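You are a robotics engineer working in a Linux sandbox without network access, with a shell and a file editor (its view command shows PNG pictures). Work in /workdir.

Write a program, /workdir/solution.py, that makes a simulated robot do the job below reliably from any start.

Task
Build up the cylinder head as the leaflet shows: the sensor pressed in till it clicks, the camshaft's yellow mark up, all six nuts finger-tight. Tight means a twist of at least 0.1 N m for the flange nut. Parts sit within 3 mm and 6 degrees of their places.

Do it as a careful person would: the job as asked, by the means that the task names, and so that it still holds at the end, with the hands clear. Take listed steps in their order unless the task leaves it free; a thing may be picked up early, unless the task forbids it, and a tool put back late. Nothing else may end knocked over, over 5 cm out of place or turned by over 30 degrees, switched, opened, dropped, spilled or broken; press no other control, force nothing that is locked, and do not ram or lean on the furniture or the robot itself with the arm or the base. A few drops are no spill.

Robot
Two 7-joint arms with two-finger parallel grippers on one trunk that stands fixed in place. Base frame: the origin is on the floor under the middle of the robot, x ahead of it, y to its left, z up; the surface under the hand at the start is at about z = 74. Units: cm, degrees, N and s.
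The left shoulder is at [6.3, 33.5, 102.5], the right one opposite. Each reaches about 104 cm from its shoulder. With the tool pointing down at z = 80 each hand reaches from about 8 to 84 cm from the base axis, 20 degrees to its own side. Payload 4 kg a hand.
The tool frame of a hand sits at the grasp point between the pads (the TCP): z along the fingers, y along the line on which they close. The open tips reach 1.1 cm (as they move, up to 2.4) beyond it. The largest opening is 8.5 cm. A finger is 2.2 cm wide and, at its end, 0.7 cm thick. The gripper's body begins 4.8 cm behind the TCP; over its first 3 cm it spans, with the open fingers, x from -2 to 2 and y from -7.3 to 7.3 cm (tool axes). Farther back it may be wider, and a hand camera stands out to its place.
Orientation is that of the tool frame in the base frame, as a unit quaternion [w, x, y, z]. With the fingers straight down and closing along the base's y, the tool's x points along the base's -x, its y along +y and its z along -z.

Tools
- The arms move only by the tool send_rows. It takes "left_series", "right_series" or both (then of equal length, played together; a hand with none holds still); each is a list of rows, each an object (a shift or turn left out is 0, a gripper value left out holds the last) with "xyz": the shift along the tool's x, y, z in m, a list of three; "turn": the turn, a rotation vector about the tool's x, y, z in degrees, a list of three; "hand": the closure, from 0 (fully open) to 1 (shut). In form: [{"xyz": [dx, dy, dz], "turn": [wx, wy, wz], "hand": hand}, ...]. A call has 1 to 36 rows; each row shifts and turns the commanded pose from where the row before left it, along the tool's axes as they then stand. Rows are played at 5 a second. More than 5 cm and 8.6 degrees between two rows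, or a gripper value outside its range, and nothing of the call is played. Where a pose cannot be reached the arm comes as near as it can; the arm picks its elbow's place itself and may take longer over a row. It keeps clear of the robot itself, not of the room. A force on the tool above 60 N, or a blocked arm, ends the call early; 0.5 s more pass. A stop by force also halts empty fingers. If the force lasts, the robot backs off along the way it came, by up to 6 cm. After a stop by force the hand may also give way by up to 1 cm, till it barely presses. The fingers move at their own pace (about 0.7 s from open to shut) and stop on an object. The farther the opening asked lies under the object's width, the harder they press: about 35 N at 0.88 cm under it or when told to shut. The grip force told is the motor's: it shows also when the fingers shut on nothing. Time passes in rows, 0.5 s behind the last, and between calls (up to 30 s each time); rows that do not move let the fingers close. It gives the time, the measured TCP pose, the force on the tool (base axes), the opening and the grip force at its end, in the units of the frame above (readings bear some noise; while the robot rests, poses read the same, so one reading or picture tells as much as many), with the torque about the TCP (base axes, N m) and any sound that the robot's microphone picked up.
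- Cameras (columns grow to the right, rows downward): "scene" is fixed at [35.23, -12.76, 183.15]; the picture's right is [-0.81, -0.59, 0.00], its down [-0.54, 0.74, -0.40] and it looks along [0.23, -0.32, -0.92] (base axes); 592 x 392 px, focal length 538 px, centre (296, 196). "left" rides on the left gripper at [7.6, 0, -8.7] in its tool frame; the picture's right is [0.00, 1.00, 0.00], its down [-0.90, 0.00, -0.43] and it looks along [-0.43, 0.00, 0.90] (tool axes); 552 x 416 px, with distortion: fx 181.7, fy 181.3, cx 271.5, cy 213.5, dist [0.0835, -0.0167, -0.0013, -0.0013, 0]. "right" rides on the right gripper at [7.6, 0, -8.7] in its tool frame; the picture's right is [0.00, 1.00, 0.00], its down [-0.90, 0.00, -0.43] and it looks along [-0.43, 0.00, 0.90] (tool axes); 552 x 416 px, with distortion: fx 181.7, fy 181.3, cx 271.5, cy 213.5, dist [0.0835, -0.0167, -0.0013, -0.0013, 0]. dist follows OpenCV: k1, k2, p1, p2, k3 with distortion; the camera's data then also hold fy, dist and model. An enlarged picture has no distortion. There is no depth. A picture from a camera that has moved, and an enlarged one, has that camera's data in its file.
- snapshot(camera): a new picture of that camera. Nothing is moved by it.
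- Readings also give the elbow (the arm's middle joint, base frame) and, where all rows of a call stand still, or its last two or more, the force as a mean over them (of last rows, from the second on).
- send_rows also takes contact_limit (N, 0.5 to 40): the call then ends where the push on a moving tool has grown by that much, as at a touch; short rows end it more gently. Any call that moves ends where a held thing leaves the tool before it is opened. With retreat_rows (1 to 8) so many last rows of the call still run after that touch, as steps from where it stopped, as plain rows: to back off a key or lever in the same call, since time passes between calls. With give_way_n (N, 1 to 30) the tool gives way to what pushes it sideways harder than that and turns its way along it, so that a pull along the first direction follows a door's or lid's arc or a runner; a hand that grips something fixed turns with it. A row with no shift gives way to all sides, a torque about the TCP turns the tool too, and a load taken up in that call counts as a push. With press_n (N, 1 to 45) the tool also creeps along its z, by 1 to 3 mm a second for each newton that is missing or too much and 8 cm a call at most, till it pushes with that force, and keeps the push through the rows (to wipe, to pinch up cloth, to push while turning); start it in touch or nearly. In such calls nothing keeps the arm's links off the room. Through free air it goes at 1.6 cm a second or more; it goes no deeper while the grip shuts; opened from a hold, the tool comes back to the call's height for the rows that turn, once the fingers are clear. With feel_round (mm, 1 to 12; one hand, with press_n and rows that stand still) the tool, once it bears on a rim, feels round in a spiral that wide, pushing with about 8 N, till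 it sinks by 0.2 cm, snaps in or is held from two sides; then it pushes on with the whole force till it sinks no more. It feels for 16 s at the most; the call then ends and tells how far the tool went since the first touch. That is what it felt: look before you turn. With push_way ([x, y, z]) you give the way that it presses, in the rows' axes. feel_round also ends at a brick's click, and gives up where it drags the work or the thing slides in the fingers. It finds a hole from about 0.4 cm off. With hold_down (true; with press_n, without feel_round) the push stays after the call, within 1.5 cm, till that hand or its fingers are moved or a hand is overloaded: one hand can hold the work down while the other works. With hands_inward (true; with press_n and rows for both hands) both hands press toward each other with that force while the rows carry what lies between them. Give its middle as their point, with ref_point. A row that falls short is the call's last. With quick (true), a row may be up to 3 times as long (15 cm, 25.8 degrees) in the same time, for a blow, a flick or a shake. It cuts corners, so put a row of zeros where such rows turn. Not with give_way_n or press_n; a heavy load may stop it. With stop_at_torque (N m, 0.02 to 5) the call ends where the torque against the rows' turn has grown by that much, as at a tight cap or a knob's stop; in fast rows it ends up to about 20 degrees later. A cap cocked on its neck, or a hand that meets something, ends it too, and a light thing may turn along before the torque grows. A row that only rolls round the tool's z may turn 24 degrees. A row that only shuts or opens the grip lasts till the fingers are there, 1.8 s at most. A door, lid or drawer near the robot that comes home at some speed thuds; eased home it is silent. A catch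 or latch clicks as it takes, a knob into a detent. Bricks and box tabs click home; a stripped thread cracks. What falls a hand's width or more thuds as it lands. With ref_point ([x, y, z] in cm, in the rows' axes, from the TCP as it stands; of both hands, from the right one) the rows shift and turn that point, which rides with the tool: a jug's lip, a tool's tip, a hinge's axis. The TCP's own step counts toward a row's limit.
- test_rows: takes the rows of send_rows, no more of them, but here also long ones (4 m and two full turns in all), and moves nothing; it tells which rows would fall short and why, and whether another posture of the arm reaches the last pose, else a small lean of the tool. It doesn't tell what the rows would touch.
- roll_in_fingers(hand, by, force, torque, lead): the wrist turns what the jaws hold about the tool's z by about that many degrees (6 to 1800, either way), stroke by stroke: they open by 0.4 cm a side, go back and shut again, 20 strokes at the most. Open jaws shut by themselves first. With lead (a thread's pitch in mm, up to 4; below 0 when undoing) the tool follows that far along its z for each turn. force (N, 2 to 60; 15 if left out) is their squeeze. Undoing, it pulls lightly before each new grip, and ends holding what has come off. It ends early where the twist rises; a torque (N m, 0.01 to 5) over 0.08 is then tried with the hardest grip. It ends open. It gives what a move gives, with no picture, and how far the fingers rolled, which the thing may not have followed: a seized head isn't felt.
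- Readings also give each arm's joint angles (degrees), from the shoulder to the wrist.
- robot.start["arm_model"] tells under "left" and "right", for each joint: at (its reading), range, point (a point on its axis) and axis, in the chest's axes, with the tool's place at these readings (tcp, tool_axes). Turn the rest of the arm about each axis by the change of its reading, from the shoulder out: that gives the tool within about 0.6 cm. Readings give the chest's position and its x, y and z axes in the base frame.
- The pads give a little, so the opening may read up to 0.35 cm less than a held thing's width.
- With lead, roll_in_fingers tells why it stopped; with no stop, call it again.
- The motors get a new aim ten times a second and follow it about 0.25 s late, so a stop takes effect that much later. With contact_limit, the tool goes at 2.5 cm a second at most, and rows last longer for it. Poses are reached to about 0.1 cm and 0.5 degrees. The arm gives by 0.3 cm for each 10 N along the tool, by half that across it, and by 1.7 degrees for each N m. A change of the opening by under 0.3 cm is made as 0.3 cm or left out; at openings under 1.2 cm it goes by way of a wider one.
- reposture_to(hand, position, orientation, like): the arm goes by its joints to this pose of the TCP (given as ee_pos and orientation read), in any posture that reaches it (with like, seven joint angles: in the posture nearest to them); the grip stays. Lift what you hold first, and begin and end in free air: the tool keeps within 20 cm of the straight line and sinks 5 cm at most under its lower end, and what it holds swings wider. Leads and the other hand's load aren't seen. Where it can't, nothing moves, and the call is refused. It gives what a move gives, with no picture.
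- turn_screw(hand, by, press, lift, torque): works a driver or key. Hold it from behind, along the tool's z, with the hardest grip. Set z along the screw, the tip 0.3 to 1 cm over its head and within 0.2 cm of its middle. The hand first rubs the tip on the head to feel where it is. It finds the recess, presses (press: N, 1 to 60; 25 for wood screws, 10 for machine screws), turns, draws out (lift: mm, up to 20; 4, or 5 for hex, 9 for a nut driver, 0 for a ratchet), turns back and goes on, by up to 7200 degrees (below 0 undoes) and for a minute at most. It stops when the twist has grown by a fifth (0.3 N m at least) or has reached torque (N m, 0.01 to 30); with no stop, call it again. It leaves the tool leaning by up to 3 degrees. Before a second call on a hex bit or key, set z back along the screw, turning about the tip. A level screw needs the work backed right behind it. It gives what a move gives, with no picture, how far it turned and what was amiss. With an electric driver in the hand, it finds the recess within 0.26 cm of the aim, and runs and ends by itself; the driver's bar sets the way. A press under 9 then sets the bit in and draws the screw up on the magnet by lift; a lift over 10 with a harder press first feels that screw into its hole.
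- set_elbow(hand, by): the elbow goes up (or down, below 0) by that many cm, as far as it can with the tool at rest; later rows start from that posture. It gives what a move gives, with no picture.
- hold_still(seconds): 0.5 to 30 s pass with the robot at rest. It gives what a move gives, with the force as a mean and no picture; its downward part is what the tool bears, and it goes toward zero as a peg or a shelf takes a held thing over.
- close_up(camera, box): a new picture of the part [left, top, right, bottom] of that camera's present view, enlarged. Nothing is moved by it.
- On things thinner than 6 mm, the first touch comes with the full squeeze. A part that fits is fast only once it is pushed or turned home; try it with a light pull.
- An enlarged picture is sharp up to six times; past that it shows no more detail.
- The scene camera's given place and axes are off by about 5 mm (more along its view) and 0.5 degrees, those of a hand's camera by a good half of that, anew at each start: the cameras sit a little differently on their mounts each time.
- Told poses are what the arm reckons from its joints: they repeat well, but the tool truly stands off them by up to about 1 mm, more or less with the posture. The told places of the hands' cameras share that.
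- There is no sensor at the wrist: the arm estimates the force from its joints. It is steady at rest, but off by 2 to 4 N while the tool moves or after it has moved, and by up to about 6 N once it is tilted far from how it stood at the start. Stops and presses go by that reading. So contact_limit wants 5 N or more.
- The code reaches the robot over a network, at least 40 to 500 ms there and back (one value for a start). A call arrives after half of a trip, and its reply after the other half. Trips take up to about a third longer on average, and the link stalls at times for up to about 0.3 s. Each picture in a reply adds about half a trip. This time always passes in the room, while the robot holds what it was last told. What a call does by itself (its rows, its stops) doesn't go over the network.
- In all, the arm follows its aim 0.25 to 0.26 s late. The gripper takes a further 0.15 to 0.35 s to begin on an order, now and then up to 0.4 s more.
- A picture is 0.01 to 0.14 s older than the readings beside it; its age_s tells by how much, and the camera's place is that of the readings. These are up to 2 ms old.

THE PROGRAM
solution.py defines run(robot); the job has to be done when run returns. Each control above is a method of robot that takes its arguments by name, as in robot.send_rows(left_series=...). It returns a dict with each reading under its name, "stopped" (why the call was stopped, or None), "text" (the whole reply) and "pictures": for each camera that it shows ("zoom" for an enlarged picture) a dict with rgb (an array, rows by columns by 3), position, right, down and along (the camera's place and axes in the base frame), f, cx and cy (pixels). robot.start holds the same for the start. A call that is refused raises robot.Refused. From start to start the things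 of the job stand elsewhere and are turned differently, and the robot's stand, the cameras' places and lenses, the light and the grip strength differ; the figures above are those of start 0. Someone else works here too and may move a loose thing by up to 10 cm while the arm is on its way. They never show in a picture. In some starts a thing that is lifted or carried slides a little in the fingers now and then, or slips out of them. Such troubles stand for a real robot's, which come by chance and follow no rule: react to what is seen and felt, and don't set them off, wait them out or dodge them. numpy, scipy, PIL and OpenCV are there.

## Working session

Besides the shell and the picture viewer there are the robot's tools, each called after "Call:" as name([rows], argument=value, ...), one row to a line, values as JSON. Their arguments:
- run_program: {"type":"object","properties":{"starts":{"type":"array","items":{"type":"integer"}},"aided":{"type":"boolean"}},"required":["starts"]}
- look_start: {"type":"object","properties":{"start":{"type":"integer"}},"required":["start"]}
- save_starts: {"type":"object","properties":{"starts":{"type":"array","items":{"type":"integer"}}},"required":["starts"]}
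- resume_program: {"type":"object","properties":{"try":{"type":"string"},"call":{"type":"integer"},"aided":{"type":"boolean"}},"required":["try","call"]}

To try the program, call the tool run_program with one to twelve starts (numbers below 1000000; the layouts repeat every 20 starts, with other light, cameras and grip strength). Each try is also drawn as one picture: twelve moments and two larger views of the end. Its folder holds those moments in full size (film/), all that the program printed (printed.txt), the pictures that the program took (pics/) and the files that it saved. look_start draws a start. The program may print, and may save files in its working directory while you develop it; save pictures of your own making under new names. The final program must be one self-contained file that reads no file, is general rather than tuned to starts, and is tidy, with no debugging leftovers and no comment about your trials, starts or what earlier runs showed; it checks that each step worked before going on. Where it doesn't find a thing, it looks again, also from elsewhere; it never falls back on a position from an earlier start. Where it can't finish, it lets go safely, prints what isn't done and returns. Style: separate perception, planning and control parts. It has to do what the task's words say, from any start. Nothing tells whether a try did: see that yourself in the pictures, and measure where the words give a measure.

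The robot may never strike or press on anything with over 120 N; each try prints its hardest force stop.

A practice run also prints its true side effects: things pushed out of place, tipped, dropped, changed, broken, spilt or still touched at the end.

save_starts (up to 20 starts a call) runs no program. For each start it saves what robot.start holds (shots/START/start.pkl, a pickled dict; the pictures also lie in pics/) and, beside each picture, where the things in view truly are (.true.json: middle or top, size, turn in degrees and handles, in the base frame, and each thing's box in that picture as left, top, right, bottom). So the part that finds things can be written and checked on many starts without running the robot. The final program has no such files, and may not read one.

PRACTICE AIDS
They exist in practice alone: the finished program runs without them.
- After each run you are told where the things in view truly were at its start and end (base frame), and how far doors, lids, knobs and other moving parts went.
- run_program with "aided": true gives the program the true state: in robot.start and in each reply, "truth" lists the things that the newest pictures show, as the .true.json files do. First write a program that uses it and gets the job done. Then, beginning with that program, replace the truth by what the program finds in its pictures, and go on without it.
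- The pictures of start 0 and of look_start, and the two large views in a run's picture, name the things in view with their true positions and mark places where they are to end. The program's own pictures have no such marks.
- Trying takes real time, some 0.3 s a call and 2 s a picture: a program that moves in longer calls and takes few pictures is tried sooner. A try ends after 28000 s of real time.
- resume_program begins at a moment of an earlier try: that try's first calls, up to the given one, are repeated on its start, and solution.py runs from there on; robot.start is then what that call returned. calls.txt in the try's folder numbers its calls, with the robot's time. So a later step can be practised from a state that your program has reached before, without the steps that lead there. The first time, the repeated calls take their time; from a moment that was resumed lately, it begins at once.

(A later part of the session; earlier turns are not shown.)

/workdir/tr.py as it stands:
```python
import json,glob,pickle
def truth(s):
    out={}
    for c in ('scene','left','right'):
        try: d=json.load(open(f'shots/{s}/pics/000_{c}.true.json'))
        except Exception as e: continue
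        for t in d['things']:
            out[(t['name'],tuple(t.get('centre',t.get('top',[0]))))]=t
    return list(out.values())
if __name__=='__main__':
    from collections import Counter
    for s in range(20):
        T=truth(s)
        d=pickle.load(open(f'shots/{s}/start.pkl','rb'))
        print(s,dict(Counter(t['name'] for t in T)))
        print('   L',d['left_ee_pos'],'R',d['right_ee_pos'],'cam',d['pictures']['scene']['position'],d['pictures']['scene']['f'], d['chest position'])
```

View /workdir/runs/002_start0/film.png

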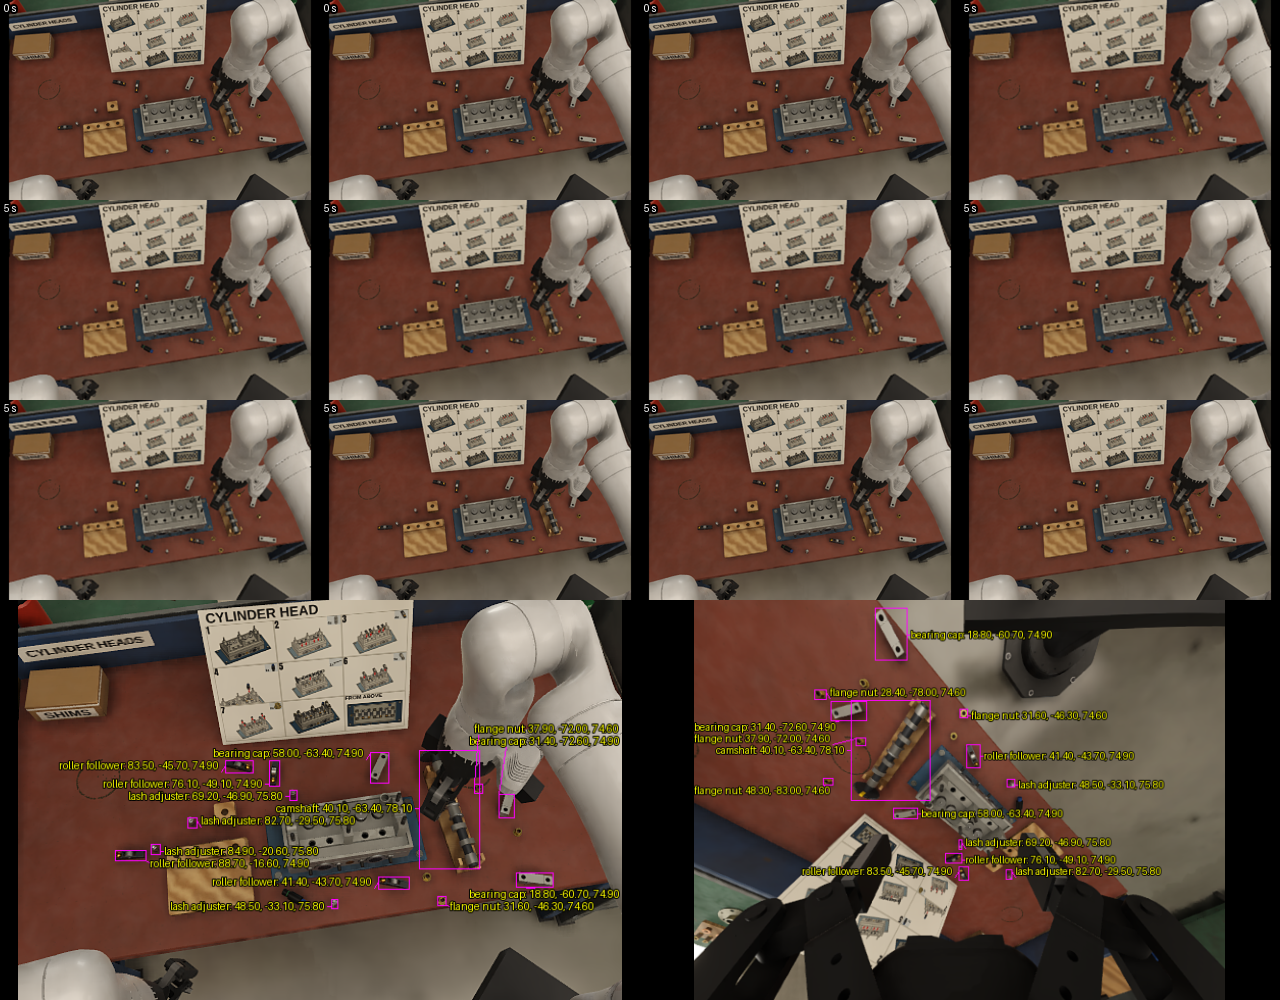

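```bash
cd /workdir; cat > mont.py <<'E'
import sys
from PIL import Image, ImageDraw
def mont(files,out,cols=3,scale=1.0,label=True):
    ims=[Image.open(f).convert('RGB') if isinstance(f,str) else Image.fromarray(f) for f in files]
    w=int(max(i.width for i in ims)*scale); h=int(max(i.height for i in ims)*scale)
    rows=(len(ims)+cols-1)//cols
    W=Image.new('RGB',(w*cols,h*rows))
    for k,im in enumerate(ims):
        im=im.resize((int(im.width*scale),int(im.height*scale)),Image.LANCZOS)
        if label and isinstance(files[k],str): ImageDraw.Draw(im).text((3,3),files[k].split('/')[-1][:-4],fill=(255,255,0))
        W.paste(im,((k%cols)*w,(k//cols)*h))
    W.save(out)
if __name__=='__main__':
    mont(sys.argv[4:],sys.argv[1],int(sys.argv[2]),float(sys.argv[3]))
E
python mont.py v/a.png 3 1 runs/002_start0/pics/00[2-9]_zoom.png runs/002_start0/pics/010_zoom.png;  python mont.py v/b.png 2 1.5 runs/002_start0/pics/01[12]_zoom.png
```

```text
(no output)
```

View /workdir/v/a.png

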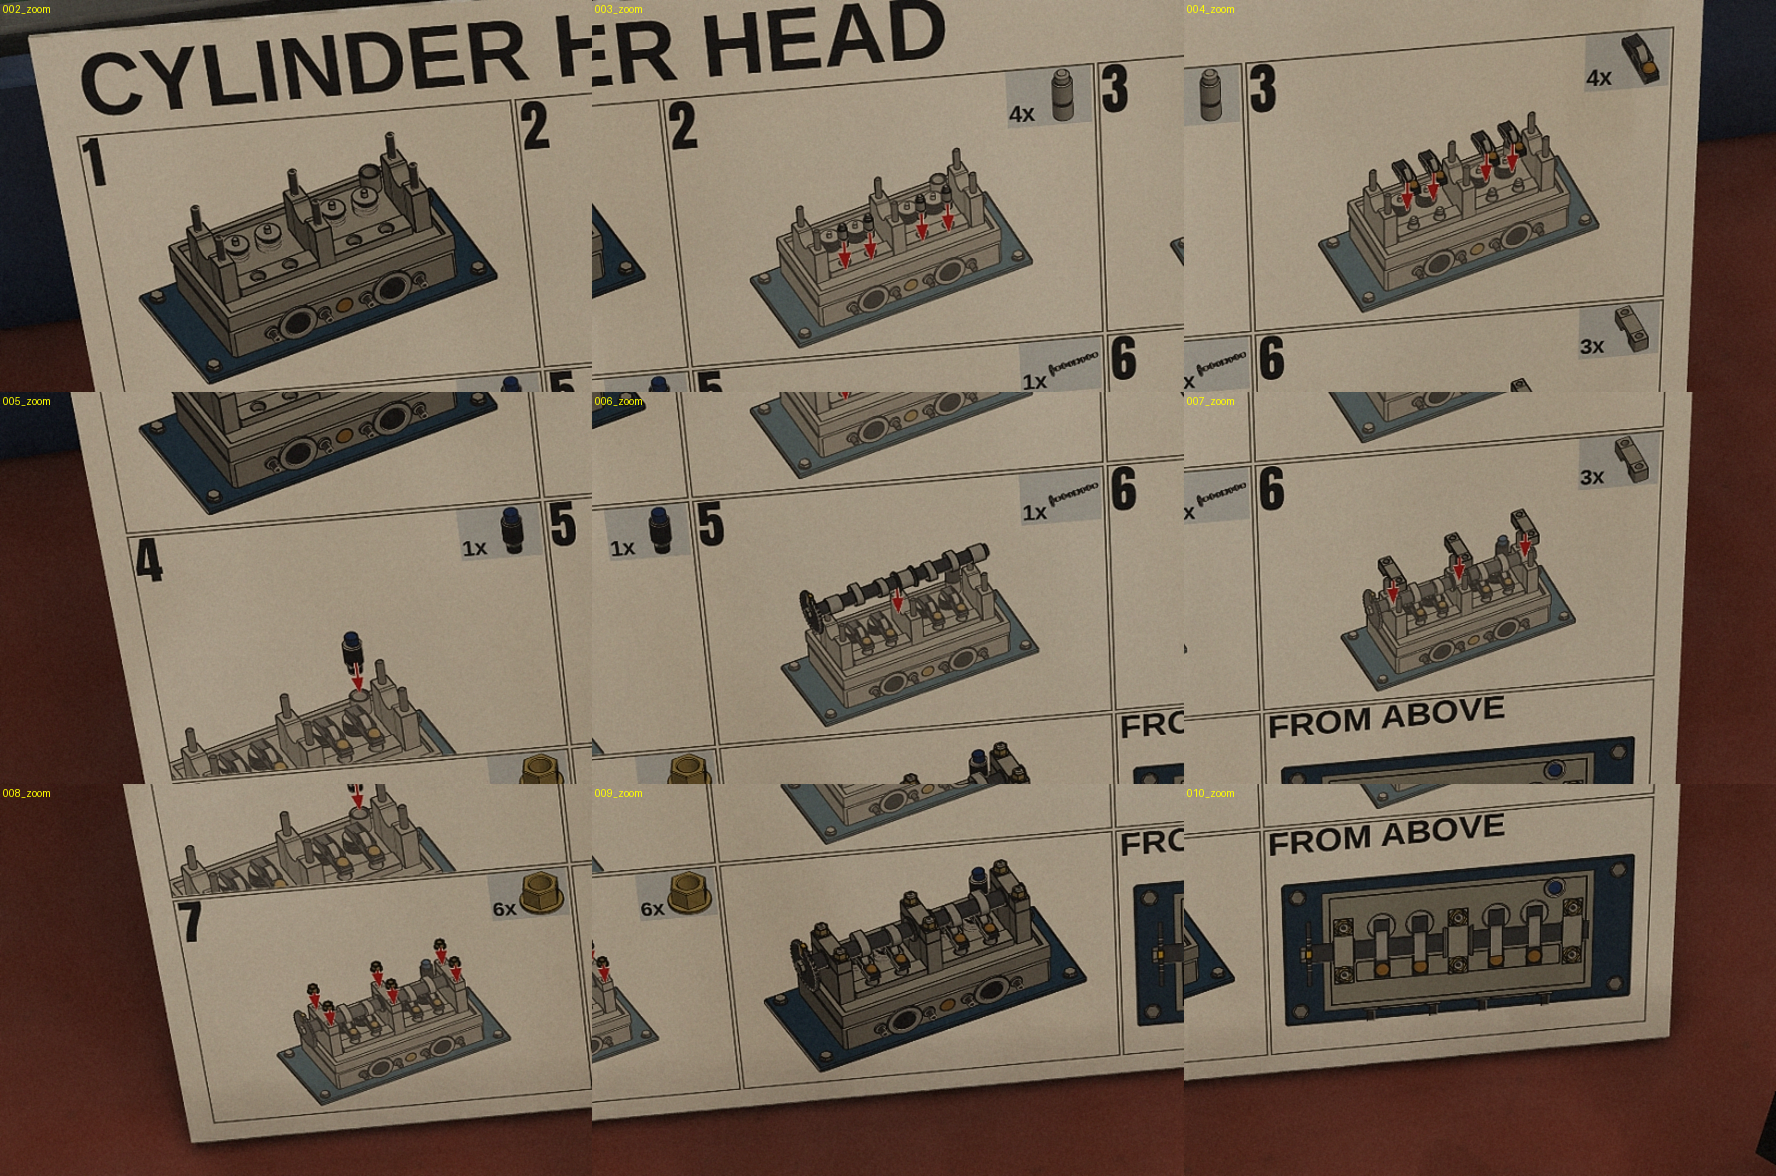

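View /workdir/v/b.png

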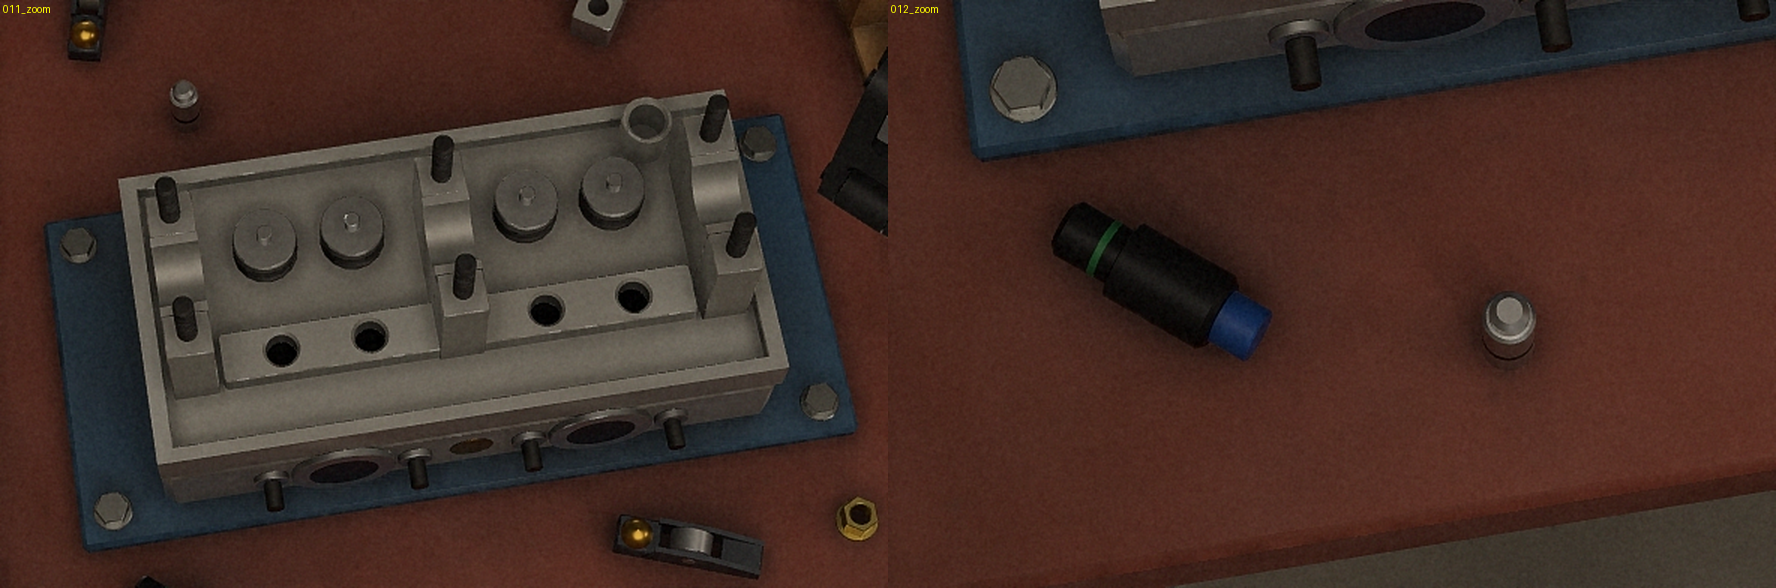

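```bash
cd /workdir
python - <<'E'
import pickle,numpy as np
from tr import truth
for s in range(20):
    T=truth(s)
    o=[]
    for t in T:
        c=np.array(t['centre'])
        dl=np.hypot(*(c[:2]-[6.3,33.5])); dr=np.hypot(*(c[:2]-[6.3,-33.5]))
        o.append(f"{t['name'].split()[-1][:3]}{'*' if t['tilt']>20 else ''} {dl:.0f}/{dr:.0f}")
    print(s,' '.join(o))
d=pickle.load(open('shots/3/start.pkl','rb'))['pictures']['scene']
def pl(u,v,z):
    r=d['along']+d['right']*(u-d['cx'])/d['f']+d['down']*(v-d['cy'])/d['f']
    return d['position']+r*(z-d['position'][2])/r[2]
for u,v in [(1187-888,887-588),(1187-888,969-588),(1402-888,967-588),(1395-888,882-588)]:
    print(pl(u/1.5,v/1.5,75))
E
```

```text
0 adj 102/64 fol 108/72 adj 99/77 fol 111/78 adj 95/80 fol 96/84 adj 79/42 fol 85/37 cam 103/45 cap 110/60 cap 95/30 cap 109/46 nut 110/50 nut 114/50 nut 124/65 nut 84/28
1 adj 59/61 fol 56/92 adj 66/95 fol 73/94 adj 52/84 fol 81/88 adj* 55/69 fol 51/66 cam 85/61 cap 85/83 cap 99/64 cap 90/54 nut 84/47 nut 107/68 nut 93/52 nut 106/69
2 adj* 60/83 fol 51/67 adj 57/93 fol 45/82 adj 49/75 fol 60/62 adj 55/83 fol 72/101 cam 84/69 cap 79/88 cap 88/57 cap 91/62 nut 96/74 nut 77/52 nut 57/58 nut 62/53
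3 adj 68/95 fol 76/95 adj* 72/84 fol 54/73 adj* 62/80 fol 46/79 adj 79/91 fol 80/82 cam 85/66 cap 85/82 cap 96/63 cap 87/55 nut 94/66 nut 100/57 nut 91/66 nut 81/48
4 adj 45/86 fol 64/111 adj 47/77 fol 56/99 adj 50/96 fol 54/104 adj 50/75 fol* 48/88 cam 67/69 cap 78/66 cap 78/60 cap 91/80 nut 97/67 nut 84/81 nut 80/54 nut 52/63
5 adj 54/107 fol 52/115 adj 31/82 fol 62/109 adj 60/102 fol 45/83 adj 44/109 fol 32/95 cam 67/92 cap 82/84 cap 90/108 cap 70/105 nut 52/80 nut 65/105 nut 71/88 nut 68/83
6 adj 55/84 fol 49/70 adj 52/65 fol 50/95 adj 71/104 fol* 58/82 adj 55/65 fol 76/97 cam 78/65 cap 80/80 cap 91/72 cap 82/57 nut 60/52 nut 91/60 nut 87/65 nut 87/47
7 adj 53/110 fol 52/112 adj 47/110 fol 41/96 adj 51/101 fol 57/121 adj 54/108 fol 35/101 cam 37/77 cap 67/86 cap 59/102 cap 76/84 nut 62/98 nut 68/74 nut 70/103 nut 67/100
8 adj 74/48 fol 81/54 adj 75/52 fol 81/78 adj 95/63 fol 74/41 adj 72/63 fol 104/83 cam 97/40 cap 112/46 cap 113/52 cap 104/54 nut 102/36 nut 101/55 nut 92/28 nut 76/35
9 adj 92/70 fol 79/56 adj 74/38 fol 87/54 adj 98/58 fol 75/43 adj 92/60 fol 79/33 cam 106/46 cap 125/60 cap 104/53 cap 106/39 nut 81/29 nut 109/54 nut 103/37 nut 90/26
10 adj 82/77 fol 76/61 adj 73/42 fol 105/68 adj 100/50 fol 104/81 adj 95/76 fol 97/58 cam 97/39 cap 78/33 cap 106/57 cap 110/46 nut 94/28 nut 107/40 nut 80/28 nut 121/57
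11 adj 56/57 fol 51/68 adj 83/85 fol 77/92 adj 48/72 fol 73/106 adj 54/62 fol 80/87 cam 81/61 cap 107/70 cap 97/55 cap 86/50 nut 77/44 nut 82/75 nut 93/70 nut 99/81
12 adj 48/90 fol 58/93 adj 77/102 fol* 53/71 adj 53/62 fol 49/79 adj 52/93 fol 51/65 cam 79/86 cap 57/59 cap 80/53 cap 105/67 nut 69/52 nut 95/72 nut 89/61 nut 97/70
13 adj 80/102 fol 61/78 adj 73/87 fol 55/62 adj 54/96 fol* 57/65 adj 52/92 fol 80/80 cam 85/66 cap 96/63 cap 102/78 cap 96/57 nut 59/56 nut 72/50 nut 88/58 nut 87/48
14 adj 101/62 fol 108/66 adj 105/53 fol 78/57 adj 78/45 fol 109/80 adj 80/42 fol 110/59 cam 105/46 cap 117/50 cap 99/33 cap 113/46 nut 83/29 nut 121/61 nut 100/36 nut 94/30
15 adj 51/65 fol 50/91 adj 47/78 fol 76/80 adj 71/99 fol 59/61 adj 57/96 fol 53/79 cam 83/63 cap 89/78 cap 92/50 cap 100/64 nut 62/56 nut 99/69 nut 84/51 nut 89/62
16 adj 56/113 fol 60/125 adj 53/111 fol 49/116 adj 27/90 fol 37/103 adj 32/87 fol 33/95 cam 58/91 cap 33/78 cap 60/110 cap 71/87 nut 48/73 nut 73/108 nut 72/92 nut 60/85
17 adj* 53/86 fol 53/103 adj 51/69 fol 73/99 adj 48/92 fol 50/80 adj 67/104 fol 48/74 cam 76/71 cap 92/77 cap 82/65 cap 88/63 nut 100/83 nut 79/88 nut 75/55 nut 64/53
18 adj 67/89 fol 70/98 adj 57/60 fol 47/71 adj 83/98 fol 54/66 adj 54/78 fol 48/87 cam 85/82 cap 103/56 cap 101/69 cap 86/53 nut 88/73 nut 94/57 nut 90/48 nut 98/72
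19 adj 76/90 fol 66/74 adj 57/63 fol 86/82 adj 72/76 fol 72/91 adj* 59/69 fol 52/86 cam 91/64 cap 109/69 cap 90/76 cap 103/68 nut 70/49 nut 95/55 nut 90/49 nut 111/67
[70.94497358 16.24276688 75.        ]
[59.34517564 15.97149848 75.        ]
[ 58.96972057 -13.48413819  75.        ]
[ 71.02482464 -13.02780468  75.        ]
```

```bash
cd /workdir; mkdir -p src; cat > dev0.py <<'E'
import numpy as np, time, pickle
from scipy.spatial.transform import Rotation as Rot
def pose(R,p):
    T=np.eye(4); T[:3,:3]=R; T[:3,3]=p; return T
def read(r,h):
    w,x,y,z=r[h+'_orientation']; return pose(Rot.from_quat([x,y,z,w]).as_matrix(),r[h+'_ee_pos'])
def down(p,yaw,tilt=0,roll=0):
    # tool x points along azimuth yaw ; tilt about tool y, roll about tool x
    R=Rot.from_euler('z',yaw,degrees=True).as_matrix()@np.diag([1,-1,-1.])@Rot.from_euler('y',tilt,degrees=True).as_matrix()@Rot.from_euler('x',roll,degrees=True).as_matrix()
    return pose(R,p)
def rows(A,B,step=4.0,turn=8.0,hand=None,way=None):
    d=B[:3,3]-A[:3,3]; w=Rot.from_matrix(A[:3,:3].T@B[:3,:3]).as_rotvec(degrees=True)
    n=int(max(1,np.ceil(np.linalg.norm(d)/step),np.ceil(np.linalg.norm(w)/turn)))
    out=[];R=A[:3,:3]
    for i in range(n):
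        r={'xyz':(R.T@d/n/100).tolist(),'turn':(w/n).tolist()}
        if hand is not None:r['hand']=hand
        out.append(r); R=R@Rot.from_rotvec(w/n,degrees=True).as_matrix()
    return out
class Dev:
    def __init__(s,robot): s.r=robot; s.last=robot.start
    def T(s,h): return read(s.last,h)
    def go(s,h,B,step=4.0,turn=8.0,hand=None,**kw):
        rs=rows(s.T(h),B,step,turn,hand)
        for i in range(0,len(rs),36):
            t=time.time()
            s.last=s.r.send_rows(**{h+'_series':rs[i:i+36]},**kw)
            T=s.T(h)
            print('go',h,'real %.1f'%(time.time()-t),'t',s.last['t'],'err',(T[:3,3]-B[:3,3]).round(2),Rot.from_matrix(T[:3,:3].T@B[:3,:3]).as_rotvec(degrees=True).round(2),s.last['stopped'],s.last[h+'_joint angles'],s.last[h+'_ft_force'],s.last[h+'_width'])
        return s.last
E
cat > solution.py <<'E'
import sys; sys.path.insert(0,'/workdir')
from dev0 import *
def run(robot):
    import os; print(os.getcwd())
    d=Dev(robot)
    r=d.go('right',down([50,-20,106],150)); print(r['text']); print(r.keys(), r['pictures'].keys())
    r=d.go('right',down([62,-5,102],90))
    t=time.time(); r=robot.snapshot(camera='right'); print(time.time()-t, r.keys(), r['text'])
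    t=time.time(); r=robot.close_up(camera='right',box=[180,60,364,198]); print(time.time()-t, r.keys(), r['text'],{k:v for k,v in r['pictures']['zoom'].items() if k!='rgb'})
    t=time.time(); r=robot.close_up(camera='right',box=[0,0,184,138]); print(time.time()-t, r.keys(), r['text'],{k:v for k,v in r['pictures']['zoom'].items() if k!='rgb'})
    t=time.time(); r=robot.close_up(camera='right',box=[200,100,240,200]); print(time.time()-t, r.keys(), r['text'],{k:v for k,v in r['pictures']['zoom'].items() if k!='rgb'},r['pictures']['zoom']['rgb'].shape)
    t=time.time(); r=robot.test_rows(right_series=[{'xyz':[0.4,0,0]},{'turn':[0,0,200]}]); print(time.time()-t,r)
    t=time.time(); r=robot.hold_still(seconds=10); print(time.time()-t,r['text'])
    t=time.time(); r=robot.send_rows(right_series=[{'hand':0.5}]); print(time.time()-t,r['text'])
    for hnd in (0.6,0.7,0.8,0.9,1.0,0.4,0.3,0.2,0.1,0.0):
        r=robot.send_rows(right_series=[{'hand':hnd}]); print(hnd,r['t'],r['right_width'],r['right_gripper_force'])
E
```

```text
(no output)
```

Call:
run_program(starts=[3])

```text
start 3: the program ran to its end; ended at 29 s after 19 calls; force stops 0; side effects: none; picture: runs/004_start3/film.png
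truly, at the start (base frame, cm): lash adjuster middle [74.5, 32.8, 75.8], turned 91.0 degrees; roller follower middle [81.9, 24.2, 74.9], turned -144.0 degrees; lash adjuster middle [75.2, 13.8, 74.6], turned 91.0 degrees; roller follower middle [58.1, 18.6, 74.9], turned 91.0 degrees; lash adjuster middle [66.9, 19.3, 74.6], turned 179.0 degrees; roller follower middle [52.2, 30.8, 74.9], turned -134.0 degrees; lash adjuster middle [83.2, 15.0, 75.8], turned 33.0 degrees; roller follower middle [80.0, 2.8, 74.9], turned -66.0 degrees; camshaft middle [71.2, -22.1, 78.1], turned -180.0 degrees; bearing cap middle [82.5, -4.5, 74.9], turned 150.0 degrees; bearing cap middle [69.2, -39.1, 74.9], turned -133.0 degrees; bearing cap middle [61.6, -33.5, 74.9], turned -141.0 degrees; flange nut middle [72.7, -33.0, 74.6], turned -131.0 degrees; flange nut middle [60.4, -50.9, 74.6], turned -72.0 degrees; flange nut middle [72.5, -28.4, 74.6], turned 113.0 degrees; flange nut middle [54.1, -31.7, 74.6], turned -160.0 degrees
truly, at the end (base frame, cm): lash adjuster middle [74.5, 32.8, 75.8], turned 91.0 degrees; roller follower middle [81.9, 24.2, 74.9], turned -144.0 degrees; lash adjuster middle [75.2, 13.8, 74.6], turned 91.0 degrees; roller follower middle [58.1, 18.6, 74.9], turned 91.0 degrees; lash adjuster middle [66.9, 19.3, 74.6], turned 179.0 degrees; roller follower middle [52.2, 30.8, 74.9], turned -134.0 degrees; lash adjuster middle [83.2, 15.0, 75.8], turned 33.0 degrees; roller follower middle [80.0, 2.8, 74.9], turned -66.0 degrees; camshaft middle [71.2, -22.1, 78.1], turned -180.0 degrees; bearing cap middle [82.5, -4.5, 74.9], turned 150.0 degrees; bearing cap middle [69.2, -39.1, 74.9], turned -133.0 degrees; bearing cap middle [61.6, -33.5,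 74.9], turned -141.0 degrees; flange nut middle [72.7, -33.0, 74.6], turned -131.0 degrees; flange nut middle [60.4, -50.9, 74.6], turned -72.0 degrees; flange nut middle [72.5, -28.4, 74.6], turned 113.0 degrees; flange nut middle [54.1, -31.7, 74.6], turned -160.0 degrees
, cx and cy of its own {'position': array([ 61.86,   2.58, 110.85]), 'right': array([ 1.    , -0.0024,  0.0085]), 'down': array([-0.0059, -0.903 ,  0.4297]), 'along': array([ 0.0067, -0.4297, -0.903 ]), 'f': 783.3, 'cx': 493.4, 'cy': 474.5, 'age_s': 0.083} (417, 552, 3)
0.362917423248291 {'stopped': None, 'text': 'right hand would fall short: row 1, 2 (row 1: joint 4 at its end (1 is at the shoulder); short by 30.8 cm and 0.0 degrees; no clear posture reaches the last pose from here)', 'right hand would fall short': 'row 1, 2 (row 1: joint 4 at its end (1 is at the shoulder); short by 30.8 cm and 0.0 degrees; no clear posture reaches the last pose from here)', 'pictures': {}}
4.4805803298950195 t: 15.3
left_ee_pos: [43.06, 16.08, 106.18]
left_orientation: [0.0, 0.001, 1.0, 0.0]
left_ft_force: [0.4, 0.1, 2.3]
left_mean force: [0.41, 0.13, 2.22]
left_ft_torque: [0.01, 0.04, -0.11]
left_width: 8.53
left_gripper_force: 0.0
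left_joint angles: [-4.9, 17.8, -40.0, 86.8, 11.5, 79.6, 144.2]
left_elbow: [18.39, 34.71, 142.7]
right_ee_pos: [61.98, -5.08, 102.21]
right_orientation: [0.003, 0.708, 0.707, 0.003]
right_ft_force: [-1.2, 0.7, -0.5]
right_mean force: [-1.15, 0.75, -0.48]
right_ft_torque: [-0.09, -0.2, 0.07]
right_width: 8.53
right_gripper_force: 0.0
right_joint angles: [15.4, 51.6, -39.6, 37.7, 30.6, 96.7, 51.4]
right_elbow: [37.7, -25.0, 128.9]
chest position: [0.01, -0.02, 102.48]
chest axes: [[1.0, 0.0, 0.0], [0.0, 1.0, 0.0], [0.0, 0.0, 1.0]]
1.1215381622314453 t: 17.4
left_ee_pos: [43.06, 16.08, 106.18]
left_orientation: [0.0, 0.001, 1.0, 0.0]
left_ft_force: [0.4, 0.1, 2.4]
left_mean force: [0.38, 0.07, 2.34]
left_ft_torque: [0.02, 0.04, -0.11]
left_width: 8.53
left_gripper_force: 0.0
left_joint angles: [-4.9, 17.8, -40.0, 86.8, 11.5, 79.6, 144.2]
left_elbow: [18.39, 34.71, 142.7]
right_ee_pos: [61.98, -4.98, 102.2]
right_orientation: [0.003, 0.708, 0.707, 0.003]
right_ft_force: [-1.5, 1.0, -0.2]
right_mean force: [-1.17, 0.69, -0.41]
right_ft_torque: [-0.12, -0.25, 0.08]
right_width: 4.24
right_gripper_force: 0.0
right_joint angles: [15.6, 51.7, -39.6, 37.5, 30.6, 96.8, 51.3]
right_elbow: [37.71, -24.9, 128.91]
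right joints allow a turn about the tool's z of: [240.0, -130.0]
chest position: [0.01, -0.02, 102.48]
chest axes: [[1.0, 0.0, 0.0], [0.0, 1.0, 0.0], [0.0, 0.0, 1.0]]
0.6 18.6 3.43 0.0
0.7 19.8 2.55 0.1
0.8 20.9 1.64 0.2
0.9 22.1 0.91 0.1
1.0 23.1 0.0 25.6
0.4 24.4 5.12 0.1
0.3 25.6 6.01 0.1
0.2 26.8 6.81 0.1
0.1 27.9 7.72 0.0
0.0 28.9 8.53 0.0
```

```bash
cd /workdir; head -n 48 runs/004_start3/printed.txt | cut -c1-700; ls runs/004_start3/pics; python mont.py v/a.png 2 1.4 runs/004_start3/pics/00[1-9]*.png
```

```text
/workdir/runs/004_start3
go right real 0.7 t 1.4 err [ 0.04  0.03 -0.06] [-0.42 -0.24 -0.02] None [-19.1, 33.6, -64.0, 76.5, 29.8, 88.1, 108.1] [-1.1, -0.1, 0.0] 8.53
t: 1.4
left_ee_pos: [43.05, 16.08, 106.19]
left_orientation: [0.0, 0.001, 1.0, 0.0]
left_ft_force: [0.7, 0.3, 0.3]
left_ft_torque: [-0.03, 0.08, 0.0]
left_width: 8.53
left_gripper_force: 0.1
left_joint angles: [-4.8, 17.8, -40.0, 86.8, 11.5, 79.6, 144.2]
left_elbow: [18.39, 34.71, 142.7]
right_ee_pos: [50.04, -19.97, 105.94]
right_orientation: [-0.003, 0.259, 0.966, -0.003]
right_ft_force: [-1.1, -0.1, 0.0]
right_ft_torque: [0.06, -0.01, 0.08]
right_width: 8.53
right_gripper_force: 0.1
right_joint angles: [-19.1, 33.6, -64.0, 76.5, 29.8, 88.1, 108.1]
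right_elbow: [27.3, -41.29, 137.89]
right joints allow a turn about the tool's z of: [310.0, -90.0]
chest position: [0.01, -0.02, 102.48]
chest axes: [[1.0, 0.0, 0.0], [0.0, 1.0, 0.0], [0.0, 0.0, 1.0]]
dict_keys(['stopped', 'text', 't', 'left_ee_pos', 'left_orientation', 'left_ft_force', 'left_ft_torque', 'left_width', 'left_gripper_force', 'left_joint angles', 'left_elbow', 'right_ee_pos', 'right_orientation', 'right_ft_force', 'right_ft_torque', 'right_width', 'right_gripper_force', 'right_joint angles', 'right_elbow', "right joints allow a turn about the tool's z of", 'chest position', 'chest axes', 'pictures']) dict_keys([])
go right real 1.5 t 4.3 err [-0.01 -0.09  0.22] [ 0.49 -0.   -0.08] None [15.4, 51.6, -39.6, 37.7, 30.6, 96.7, 51.3] [-1.1, 0.7, -0.5] 8.53
0.6260251998901367 dict_keys(['stopped', 'text', 'taken', 'pictures']) taken
0.5196104049682617 dict_keys(['stopped', 'text', '3.06 times; it has an f, cx and cy of its own', 'pictures']) 3.06 times; it has an f, cx and cy of its own {'position': array([ 61.87,   2.58, 110.85]), 'right': array([ 1.    , -0.0025,  0.0085]), 'down': array([-0.006 , -0.903 ,  0.4296]), 'along': array([ 0.0067, -0.4296, -0.903 ]), 'f': 556.3, 'cx': 273.9, 'cy': 455.9, 'age_s': 0.072}
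0.4037327766418457 dict_keys(['stopped', 'text', '3.25 times; it has an f, cx and cy of its own', 'pictures']) 3.25 times; it has an f, cx and cy of its own {'position': array([ 61.86,   2.58, 110.85]), 'right': array([ 1.    , -0.0024,  0.0085]), 'down': array([-0.0059, -0.903 ,  0.4296]), 'along': array([ 0.0067, -0.4297, -0.903 ]), 'f': 589.9, 'cx': 804.6, 'cy': 638.2, 'age_s': 0.083}
0.4201545715332031 dict_keys(['stopped', 'text', '4.31 times; it has an f, cx and cy of its own', 'pictures']) 4.31 times; it has an f, cx and cy of its own {'position': array([ 61.86,   2.58, 110.85]), 'right': array([ 1.    , -0.0024,  0.0085]), 'down': array([-0.0059, -0.903 ,  0.4297]), 'along': array([ 0.0067, -0.4297, -0.903 ]), 'f': 783.3, 'cx': 493.4, 'cy': 474.5, 'age_s': 0.083} (417, 552, 3)
0.362917423248291 {'stopped': None, 'text': 'right hand would fall short: row 1, 2 (row 1: joint 4 at its end (1 is at the shoulder); short by 30.8 cm and 0.0 degrees; no clear posture reaches the last pose from here)', 'right hand would fall short': 'row 1, 2 (row 1: joint 4 at its end (1 is at the shoulder); short by 30.8 cm and 0.0 degrees; no clear posture reaches the last pose from here)', 'pictures': {}}
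4.4805803298950195 t: 15.3
left_ee_pos: [43.06, 16.08, 106.18]
left_orientation: [0.0, 0.001, 1.0, 0.0]
left_ft_force: [0.4, 0.1, 2.3]
left_mean force: [0.41, 0.13, 2.22]
left_ft_torque: [0.01, 0.04, -0.11]
left_width: 8.53
left_gripper_force: 0.0
left_joint angles: [-4.9, 17.8, -40.0, 86.8, 11.5, 79.6, 144.2]
left_elbow: [18.39, 34.71, 142.7]
right_ee_pos: [61.98, -5.08, 102.21]
right_orientation: [0.003, 0.708, 0.707, 0.003]
right_ft_force: [-1.2, 0.7, -0.5]
right_mean force: [-1.15, 0.75, -0.48]
right_ft_torque: [-0.09, -0.2, 0.07]
right_width: 8.53
right_gripper_force: 0.0
right_joint angles: [15.4, 51.6, -39.6, 37.7, 30.6, 96.7, 51.4]
right_elbow: [37.7, -25.0, 128.9]
000_left.json
000_left.png
000_right.json
000_right.png
000_scene.json
000_scene.png
003_right.json
003_right.png
004_zoom.json
004_zoom.png
005_zoom.json
005_zoom.png
006_zoom.json
006_zoom.png
```

View /workdir/v/a.png

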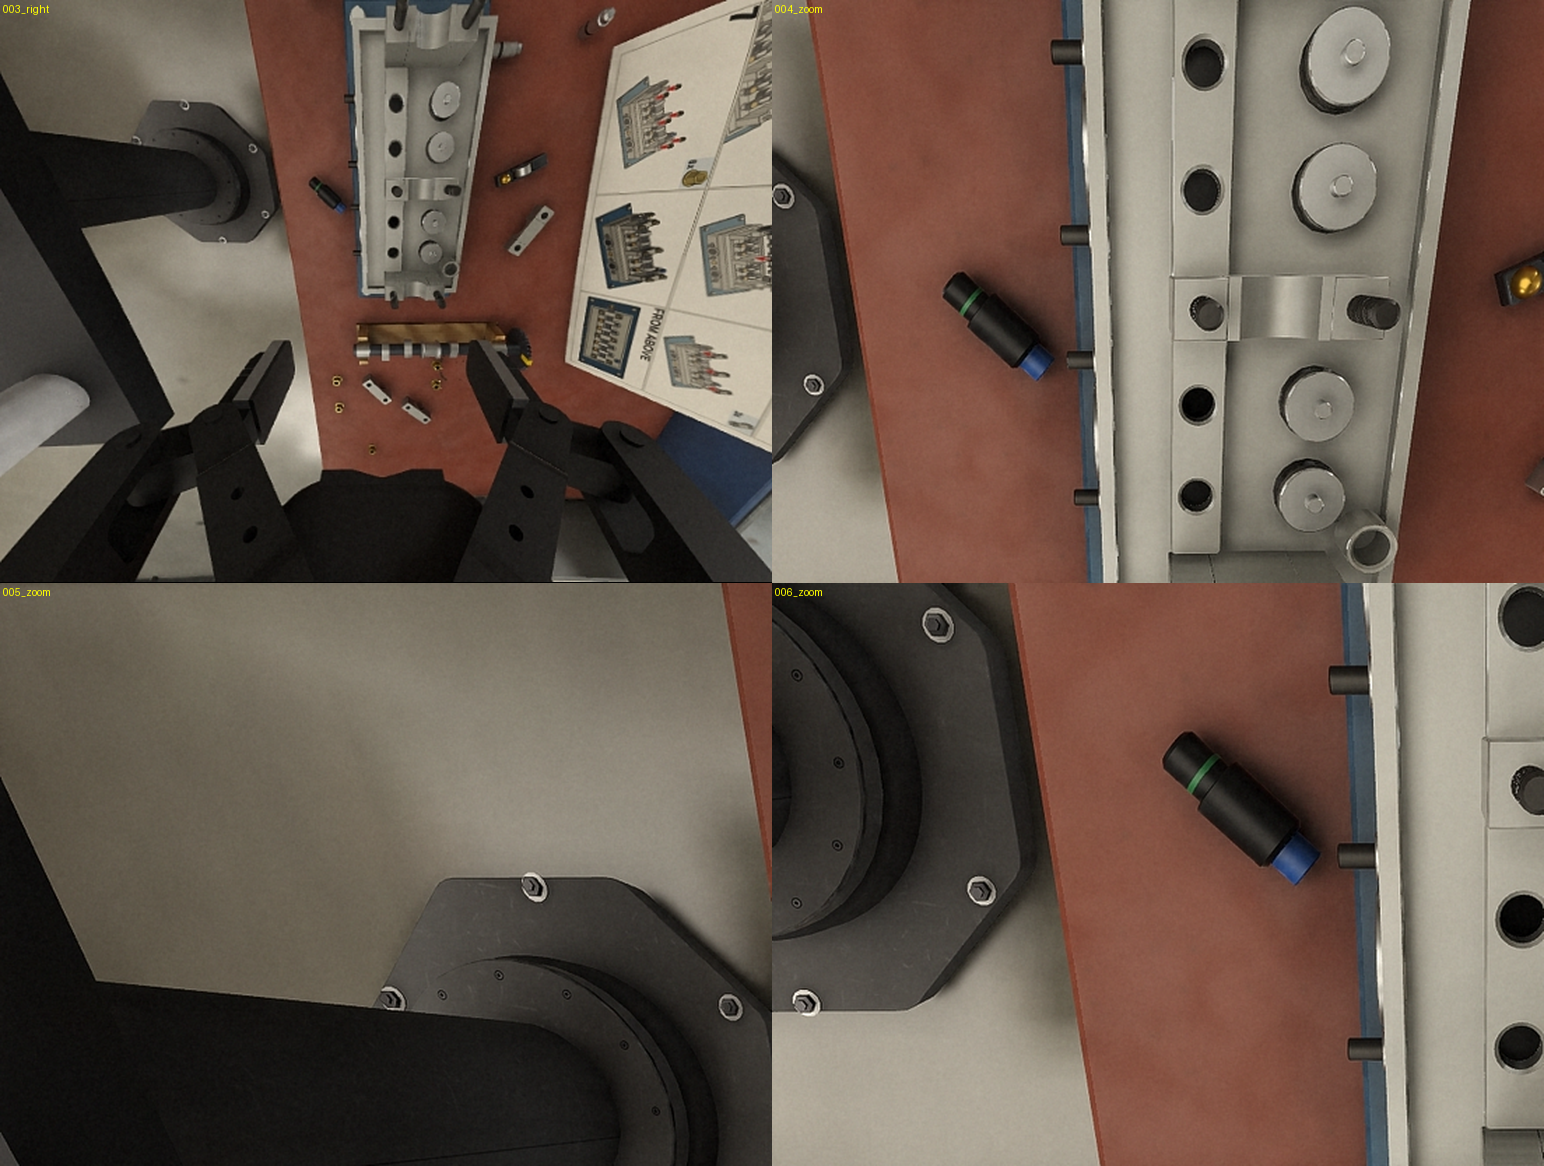

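```bash
cd /workdir; cat >> dev0.py <<'E'
CAM=np.array([7.6,0,-8.7])
def view(target,dist,yaw,tilt=0,roll=0,ang=10):
    # camera sees target along a ray 'ang' degrees from tool z toward the fingers
    T=down([0,0,0],yaw,tilt,roll); a=np.radians(ang)
    T[:3,3]=np.array(target)-T[:3,:3]@(CAM+dist*np.array([-np.sin(a),0,np.cos(a)]))
    return T
def camT(T):
    a=np.radians(25.5)
    M=pose(np.array([[0,1,0],[-np.cos(a),0,-np.sin(a)],[-np.sin(a),0,np.cos(a)]]).T,CAM)
    return T@M
def zoom(d,h,target,k):
    C=camT(d.T(h)); q=C[:3,:3].T@(np.array(target)-C[:3,3]); x,y=q[0]/q[2],q[1]/q[2]
    r2=x*x+y*y; s=1+0.0835*r2-0.0167*r2*r2
    u,v=271.5+181.7*x*s,213.5+181.3*y*s
    w,hh=276/k,208/k
    u=np.clip(u,w,552-w); v=np.clip(v,hh,416-hh)
    r=d.r.close_up(camera=h,box=[int(u-w),int(v-hh),int(u+w),int(v+hh)])
    return r['pictures']['zoom']
E
cat > solution.py <<'E'
import sys; sys.path.insert(0,'/workdir')
from dev0 import *
def run(robot):
    d=Dev(robot)
    d.go('left',down([30,45,108],180))
    c=np.array([65,1.3,82]); L=c+[0,6,0]; R=c-[0,6,0]
    for yaw,tilt,roll in [(150,0,0),(90,0,0),(0,0,0),(-90,0,0),(0,35,0),(0,65,0),(90,45,0),(90,65,0),(40,45,0)]:
        B=view(c,26,yaw,tilt,roll)
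        print(yaw,tilt,B[:3,3])
        d.go('right',B); d.go('right',B)
        zoom(d,'right',c,2.2); zoom(d,'right',L,4.2); zoom(d,'right',R,4.2)
E
```

```text
(no output)
```

Call:
run_program(starts=[3])

```text
start 3: the program ran to its end; ended at 41 s after 46 calls; force stops 0; side effects: none; picture: runs/005_start3/film.png
truly, at the start (base frame, cm): lash adjuster middle [74.5, 32.8, 75.8], turned 91.0 degrees; roller follower middle [81.9, 24.2, 74.9], turned -144.0 degrees; lash adjuster middle [75.2, 13.8, 74.6], turned 91.0 degrees; roller follower middle [58.1, 18.6, 74.9], turned 91.0 degrees; lash adjuster middle [66.9, 19.3, 74.6], turned 179.0 degrees; roller follower middle [52.2, 30.8, 74.9], turned -134.0 degrees; lash adjuster middle [83.2, 15.0, 75.8], turned 33.0 degrees; roller follower middle [80.0, 2.8, 74.9], turned -66.0 degrees; camshaft middle [71.2, -22.1, 78.1], turned -180.0 degrees; bearing cap middle [82.5, -4.5, 74.9], turned 150.0 degrees; bearing cap middle [69.2, -39.1, 74.9], turned -133.0 degrees; bearing cap middle [61.6, -33.5, 74.9], turned -141.0 degrees; flange nut middle [72.7, -33.0, 74.6], turned -131.0 degrees; flange nut middle [60.4, -50.9, 74.6], turned -72.0 degrees; flange nut middle [72.5, -28.4, 74.6], turned 113.0 degrees; flange nut middle [54.1, -31.7, 74.6], turned -160.0 degrees
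truly, at the end (base frame, cm): lash adjuster middle [74.5, 32.8, 75.8], turned 91.0 degrees; roller follower middle [81.9, 24.2, 74.9], turned -144.0 degrees; lash adjuster middle [75.2, 13.8, 74.6], turned 91.0 degrees; roller follower middle [58.1, 18.6, 74.9], turned 91.0 degrees; lash adjuster middle [66.9, 19.3, 74.6], turned 179.0 degrees; roller follower middle [52.2, 30.8, 74.9], turned -134.0 degrees; lash adjuster middle [83.2, 15.0, 75.8], turned 33.0 degrees; roller follower middle [80.0, 2.8, 74.9], turned -66.0 degrees; camshaft middle [71.2, -22.1, 78.1], turned -180.0 degrees; bearing cap middle [82.5, -4.5, 74.9], turned 150.0 degrees; bearing cap middle [69.2, -39.1, 74.9], turned -133.0 degrees; bearing cap middle [61.6, -33.5, 74.9], turned -141.0 degrees; flange nut middle [72.7, -33.0, 74.6], turned -131.0 degrees; flange nut middle [60.4, -50.9, 74.6], turned -72.0 degrees; flange nut middle [72.5, -28.4, 74.6], turned 113.0 degrees; flange nut middle [54.1, -31.7, 74.6], turned -160.0 degrees
5.3, 21.9, 40.2, 101.9, 53.0] [-0.5, 0.3, -0.1] 8.53
go right real 0.4 t 11.3 err [ 0.01 -0.    0.03] [-0.   -0.32  0.16] None [20.9, 61.8, -45.5, 21.5, 39.9, 102.2, 53.7] [-0.8, -0.3, 0.7] 8.53
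0 0 [61.91485262  1.3        98.90500158]
go right real 1.5 t 14.6 err [-0.06  0.    0.05] [0.   0.34 0.11] None [23.4, 58.3, -39.1, 28.5, 32.8, 98.7, -41.0] [-0.2, -0.4, 0.7] 8.53
go right real 0.5 t 15.3 err [ 0.03 -0.05  0.01] [ 0.   -0.34  0.11] None [23.1, 57.9, -39.1, 29.6, 32.9, 97.7, -41.3] [-0.4, 1.5, -0.4] 8.53
-90 0 [65.          4.38514738 98.90500158]
go right real 1.6 t 18.1 err [-1.14 -1.09 -0.07] [-0.25 -0.08 30.1 ] None [31.3, 67.2, -29.3, 3.9, 28.8, 109.1, -93.3] [-1.6, 0.8, 1.2] 8.53
go right real 2.5 t 22.9 err [-0.82 -0.55 -0.27] [-0.89  0.57  8.03] None [32.0, 68.0, -22.3, 1.9, 21.9, 109.3, -114.8] [-0.5, -0.1, -0.1] 8.53
0 35 [52.77648465  1.3        94.07819876]
go right real 1.6 t 26.0 err [0.11 0.08 0.23] [ 0.15 -0.02  0.29] None [34.7, 31.3, -22.1, 98.7, 60.2, 45.2, -93.5] [-1.6, 1.5, -0.4] 8.53
go right real 0.4 t 26.8 err [ 0.01  0.01 -0.05] [0.11 0.09 0.03] None [34.8, 31.4, -22.0, 98.9, 60.3, 45.0, -94.0] [-1.3, 0.5, 0.8] 8.53
0 65 [48.37502581  1.3        86.34826929]
go right real 1.1 t 29.2 err [-0.08  0.08  0.04] [-0.04  0.16 -0.16] None [59.9, 49.1, -10.2, 120.7, 108.7, 68.2, -166.4] [-2.8, 0.6, -2.1] 8.53
go right real 0.5 t 29.9 err [ 0.05 -0.04 -0.07] [ 0.06  0.16 -0.1 ] None [59.7, 49.3, -10.2, 120.7, 108.7, 68.2, -166.4] [-2.4, 0.4, -0.5] 8.53
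90 45 [ 65.         -12.83516989  91.77211262]
go right real 2.1 t 34.1 err [-0.02 -0.05  0.06] [0.41 0.18 0.08] None [-24.1, 59.3, -50.3, 70.6, 176.4, -56.7, -93.6] [-2.1, 2.0, 0.4] 8.53
go right real 0.4 t 34.8 err [-0.03  0.11  0.06] [-0.04  0.18 -0.11] None [-23.0, 58.7, -48.0, 70.1, 173.8, -57.5, -92.2] [-0.9, 0.7, 0.6] 8.53
90 65 [ 65.         -15.32497419  86.34826929]
go right real 0.7 t 36.3 err [0.02 0.01 0.06] [-0.07 -0.33 -0.04] None [-30.8, 73.1, -46.9, 70.1, 156.6, -59.2, -67.3] [-0.9, 1.6, -1.0] 8.53
go right real 0.4 t 37.1 err [ 0.01 -0.01 -0.16] [-0.14 -0.04 -0.09] None [-30.0, 72.4, -44.7, 70.2, 154.5, -59.7, -65.9] [-2.3, 1.2, 0.9] 8.53
40 45 [54.17183166 -7.78591206 91.77211262]
go right real 1.3 t 39.8 err [-0.06 -0.04  0.02] [ 0.43 -0.    0.19] None [-24.4, 43.7, -66.0, 123.9, 121.3, 27.5, -91.0] [-0.5, -0.2, -0.8] 8.53
go right real 0.4 t 40.6 err [ 0.03 -0.01 -0.01] [-0.45  0.07  0.05] None [-24.9, 43.7, -65.7, 123.4, 120.7, 25.8, -90.0] [-1.4, 1.3, -1.4] 8.53
```

```bash
cd /workdir; ls runs/005_start3/pics/*zoom.png | wc -l; python mont.py v/a.png 3 1 $(ls runs/005_start3/pics/*zoom.png | sed -n '4,9p;13,15p');  python mont.py v/b.png 3 1 $(ls runs/005_start3/pics/*zoom.png | sed -n '16,24p')
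```

```text
27
```

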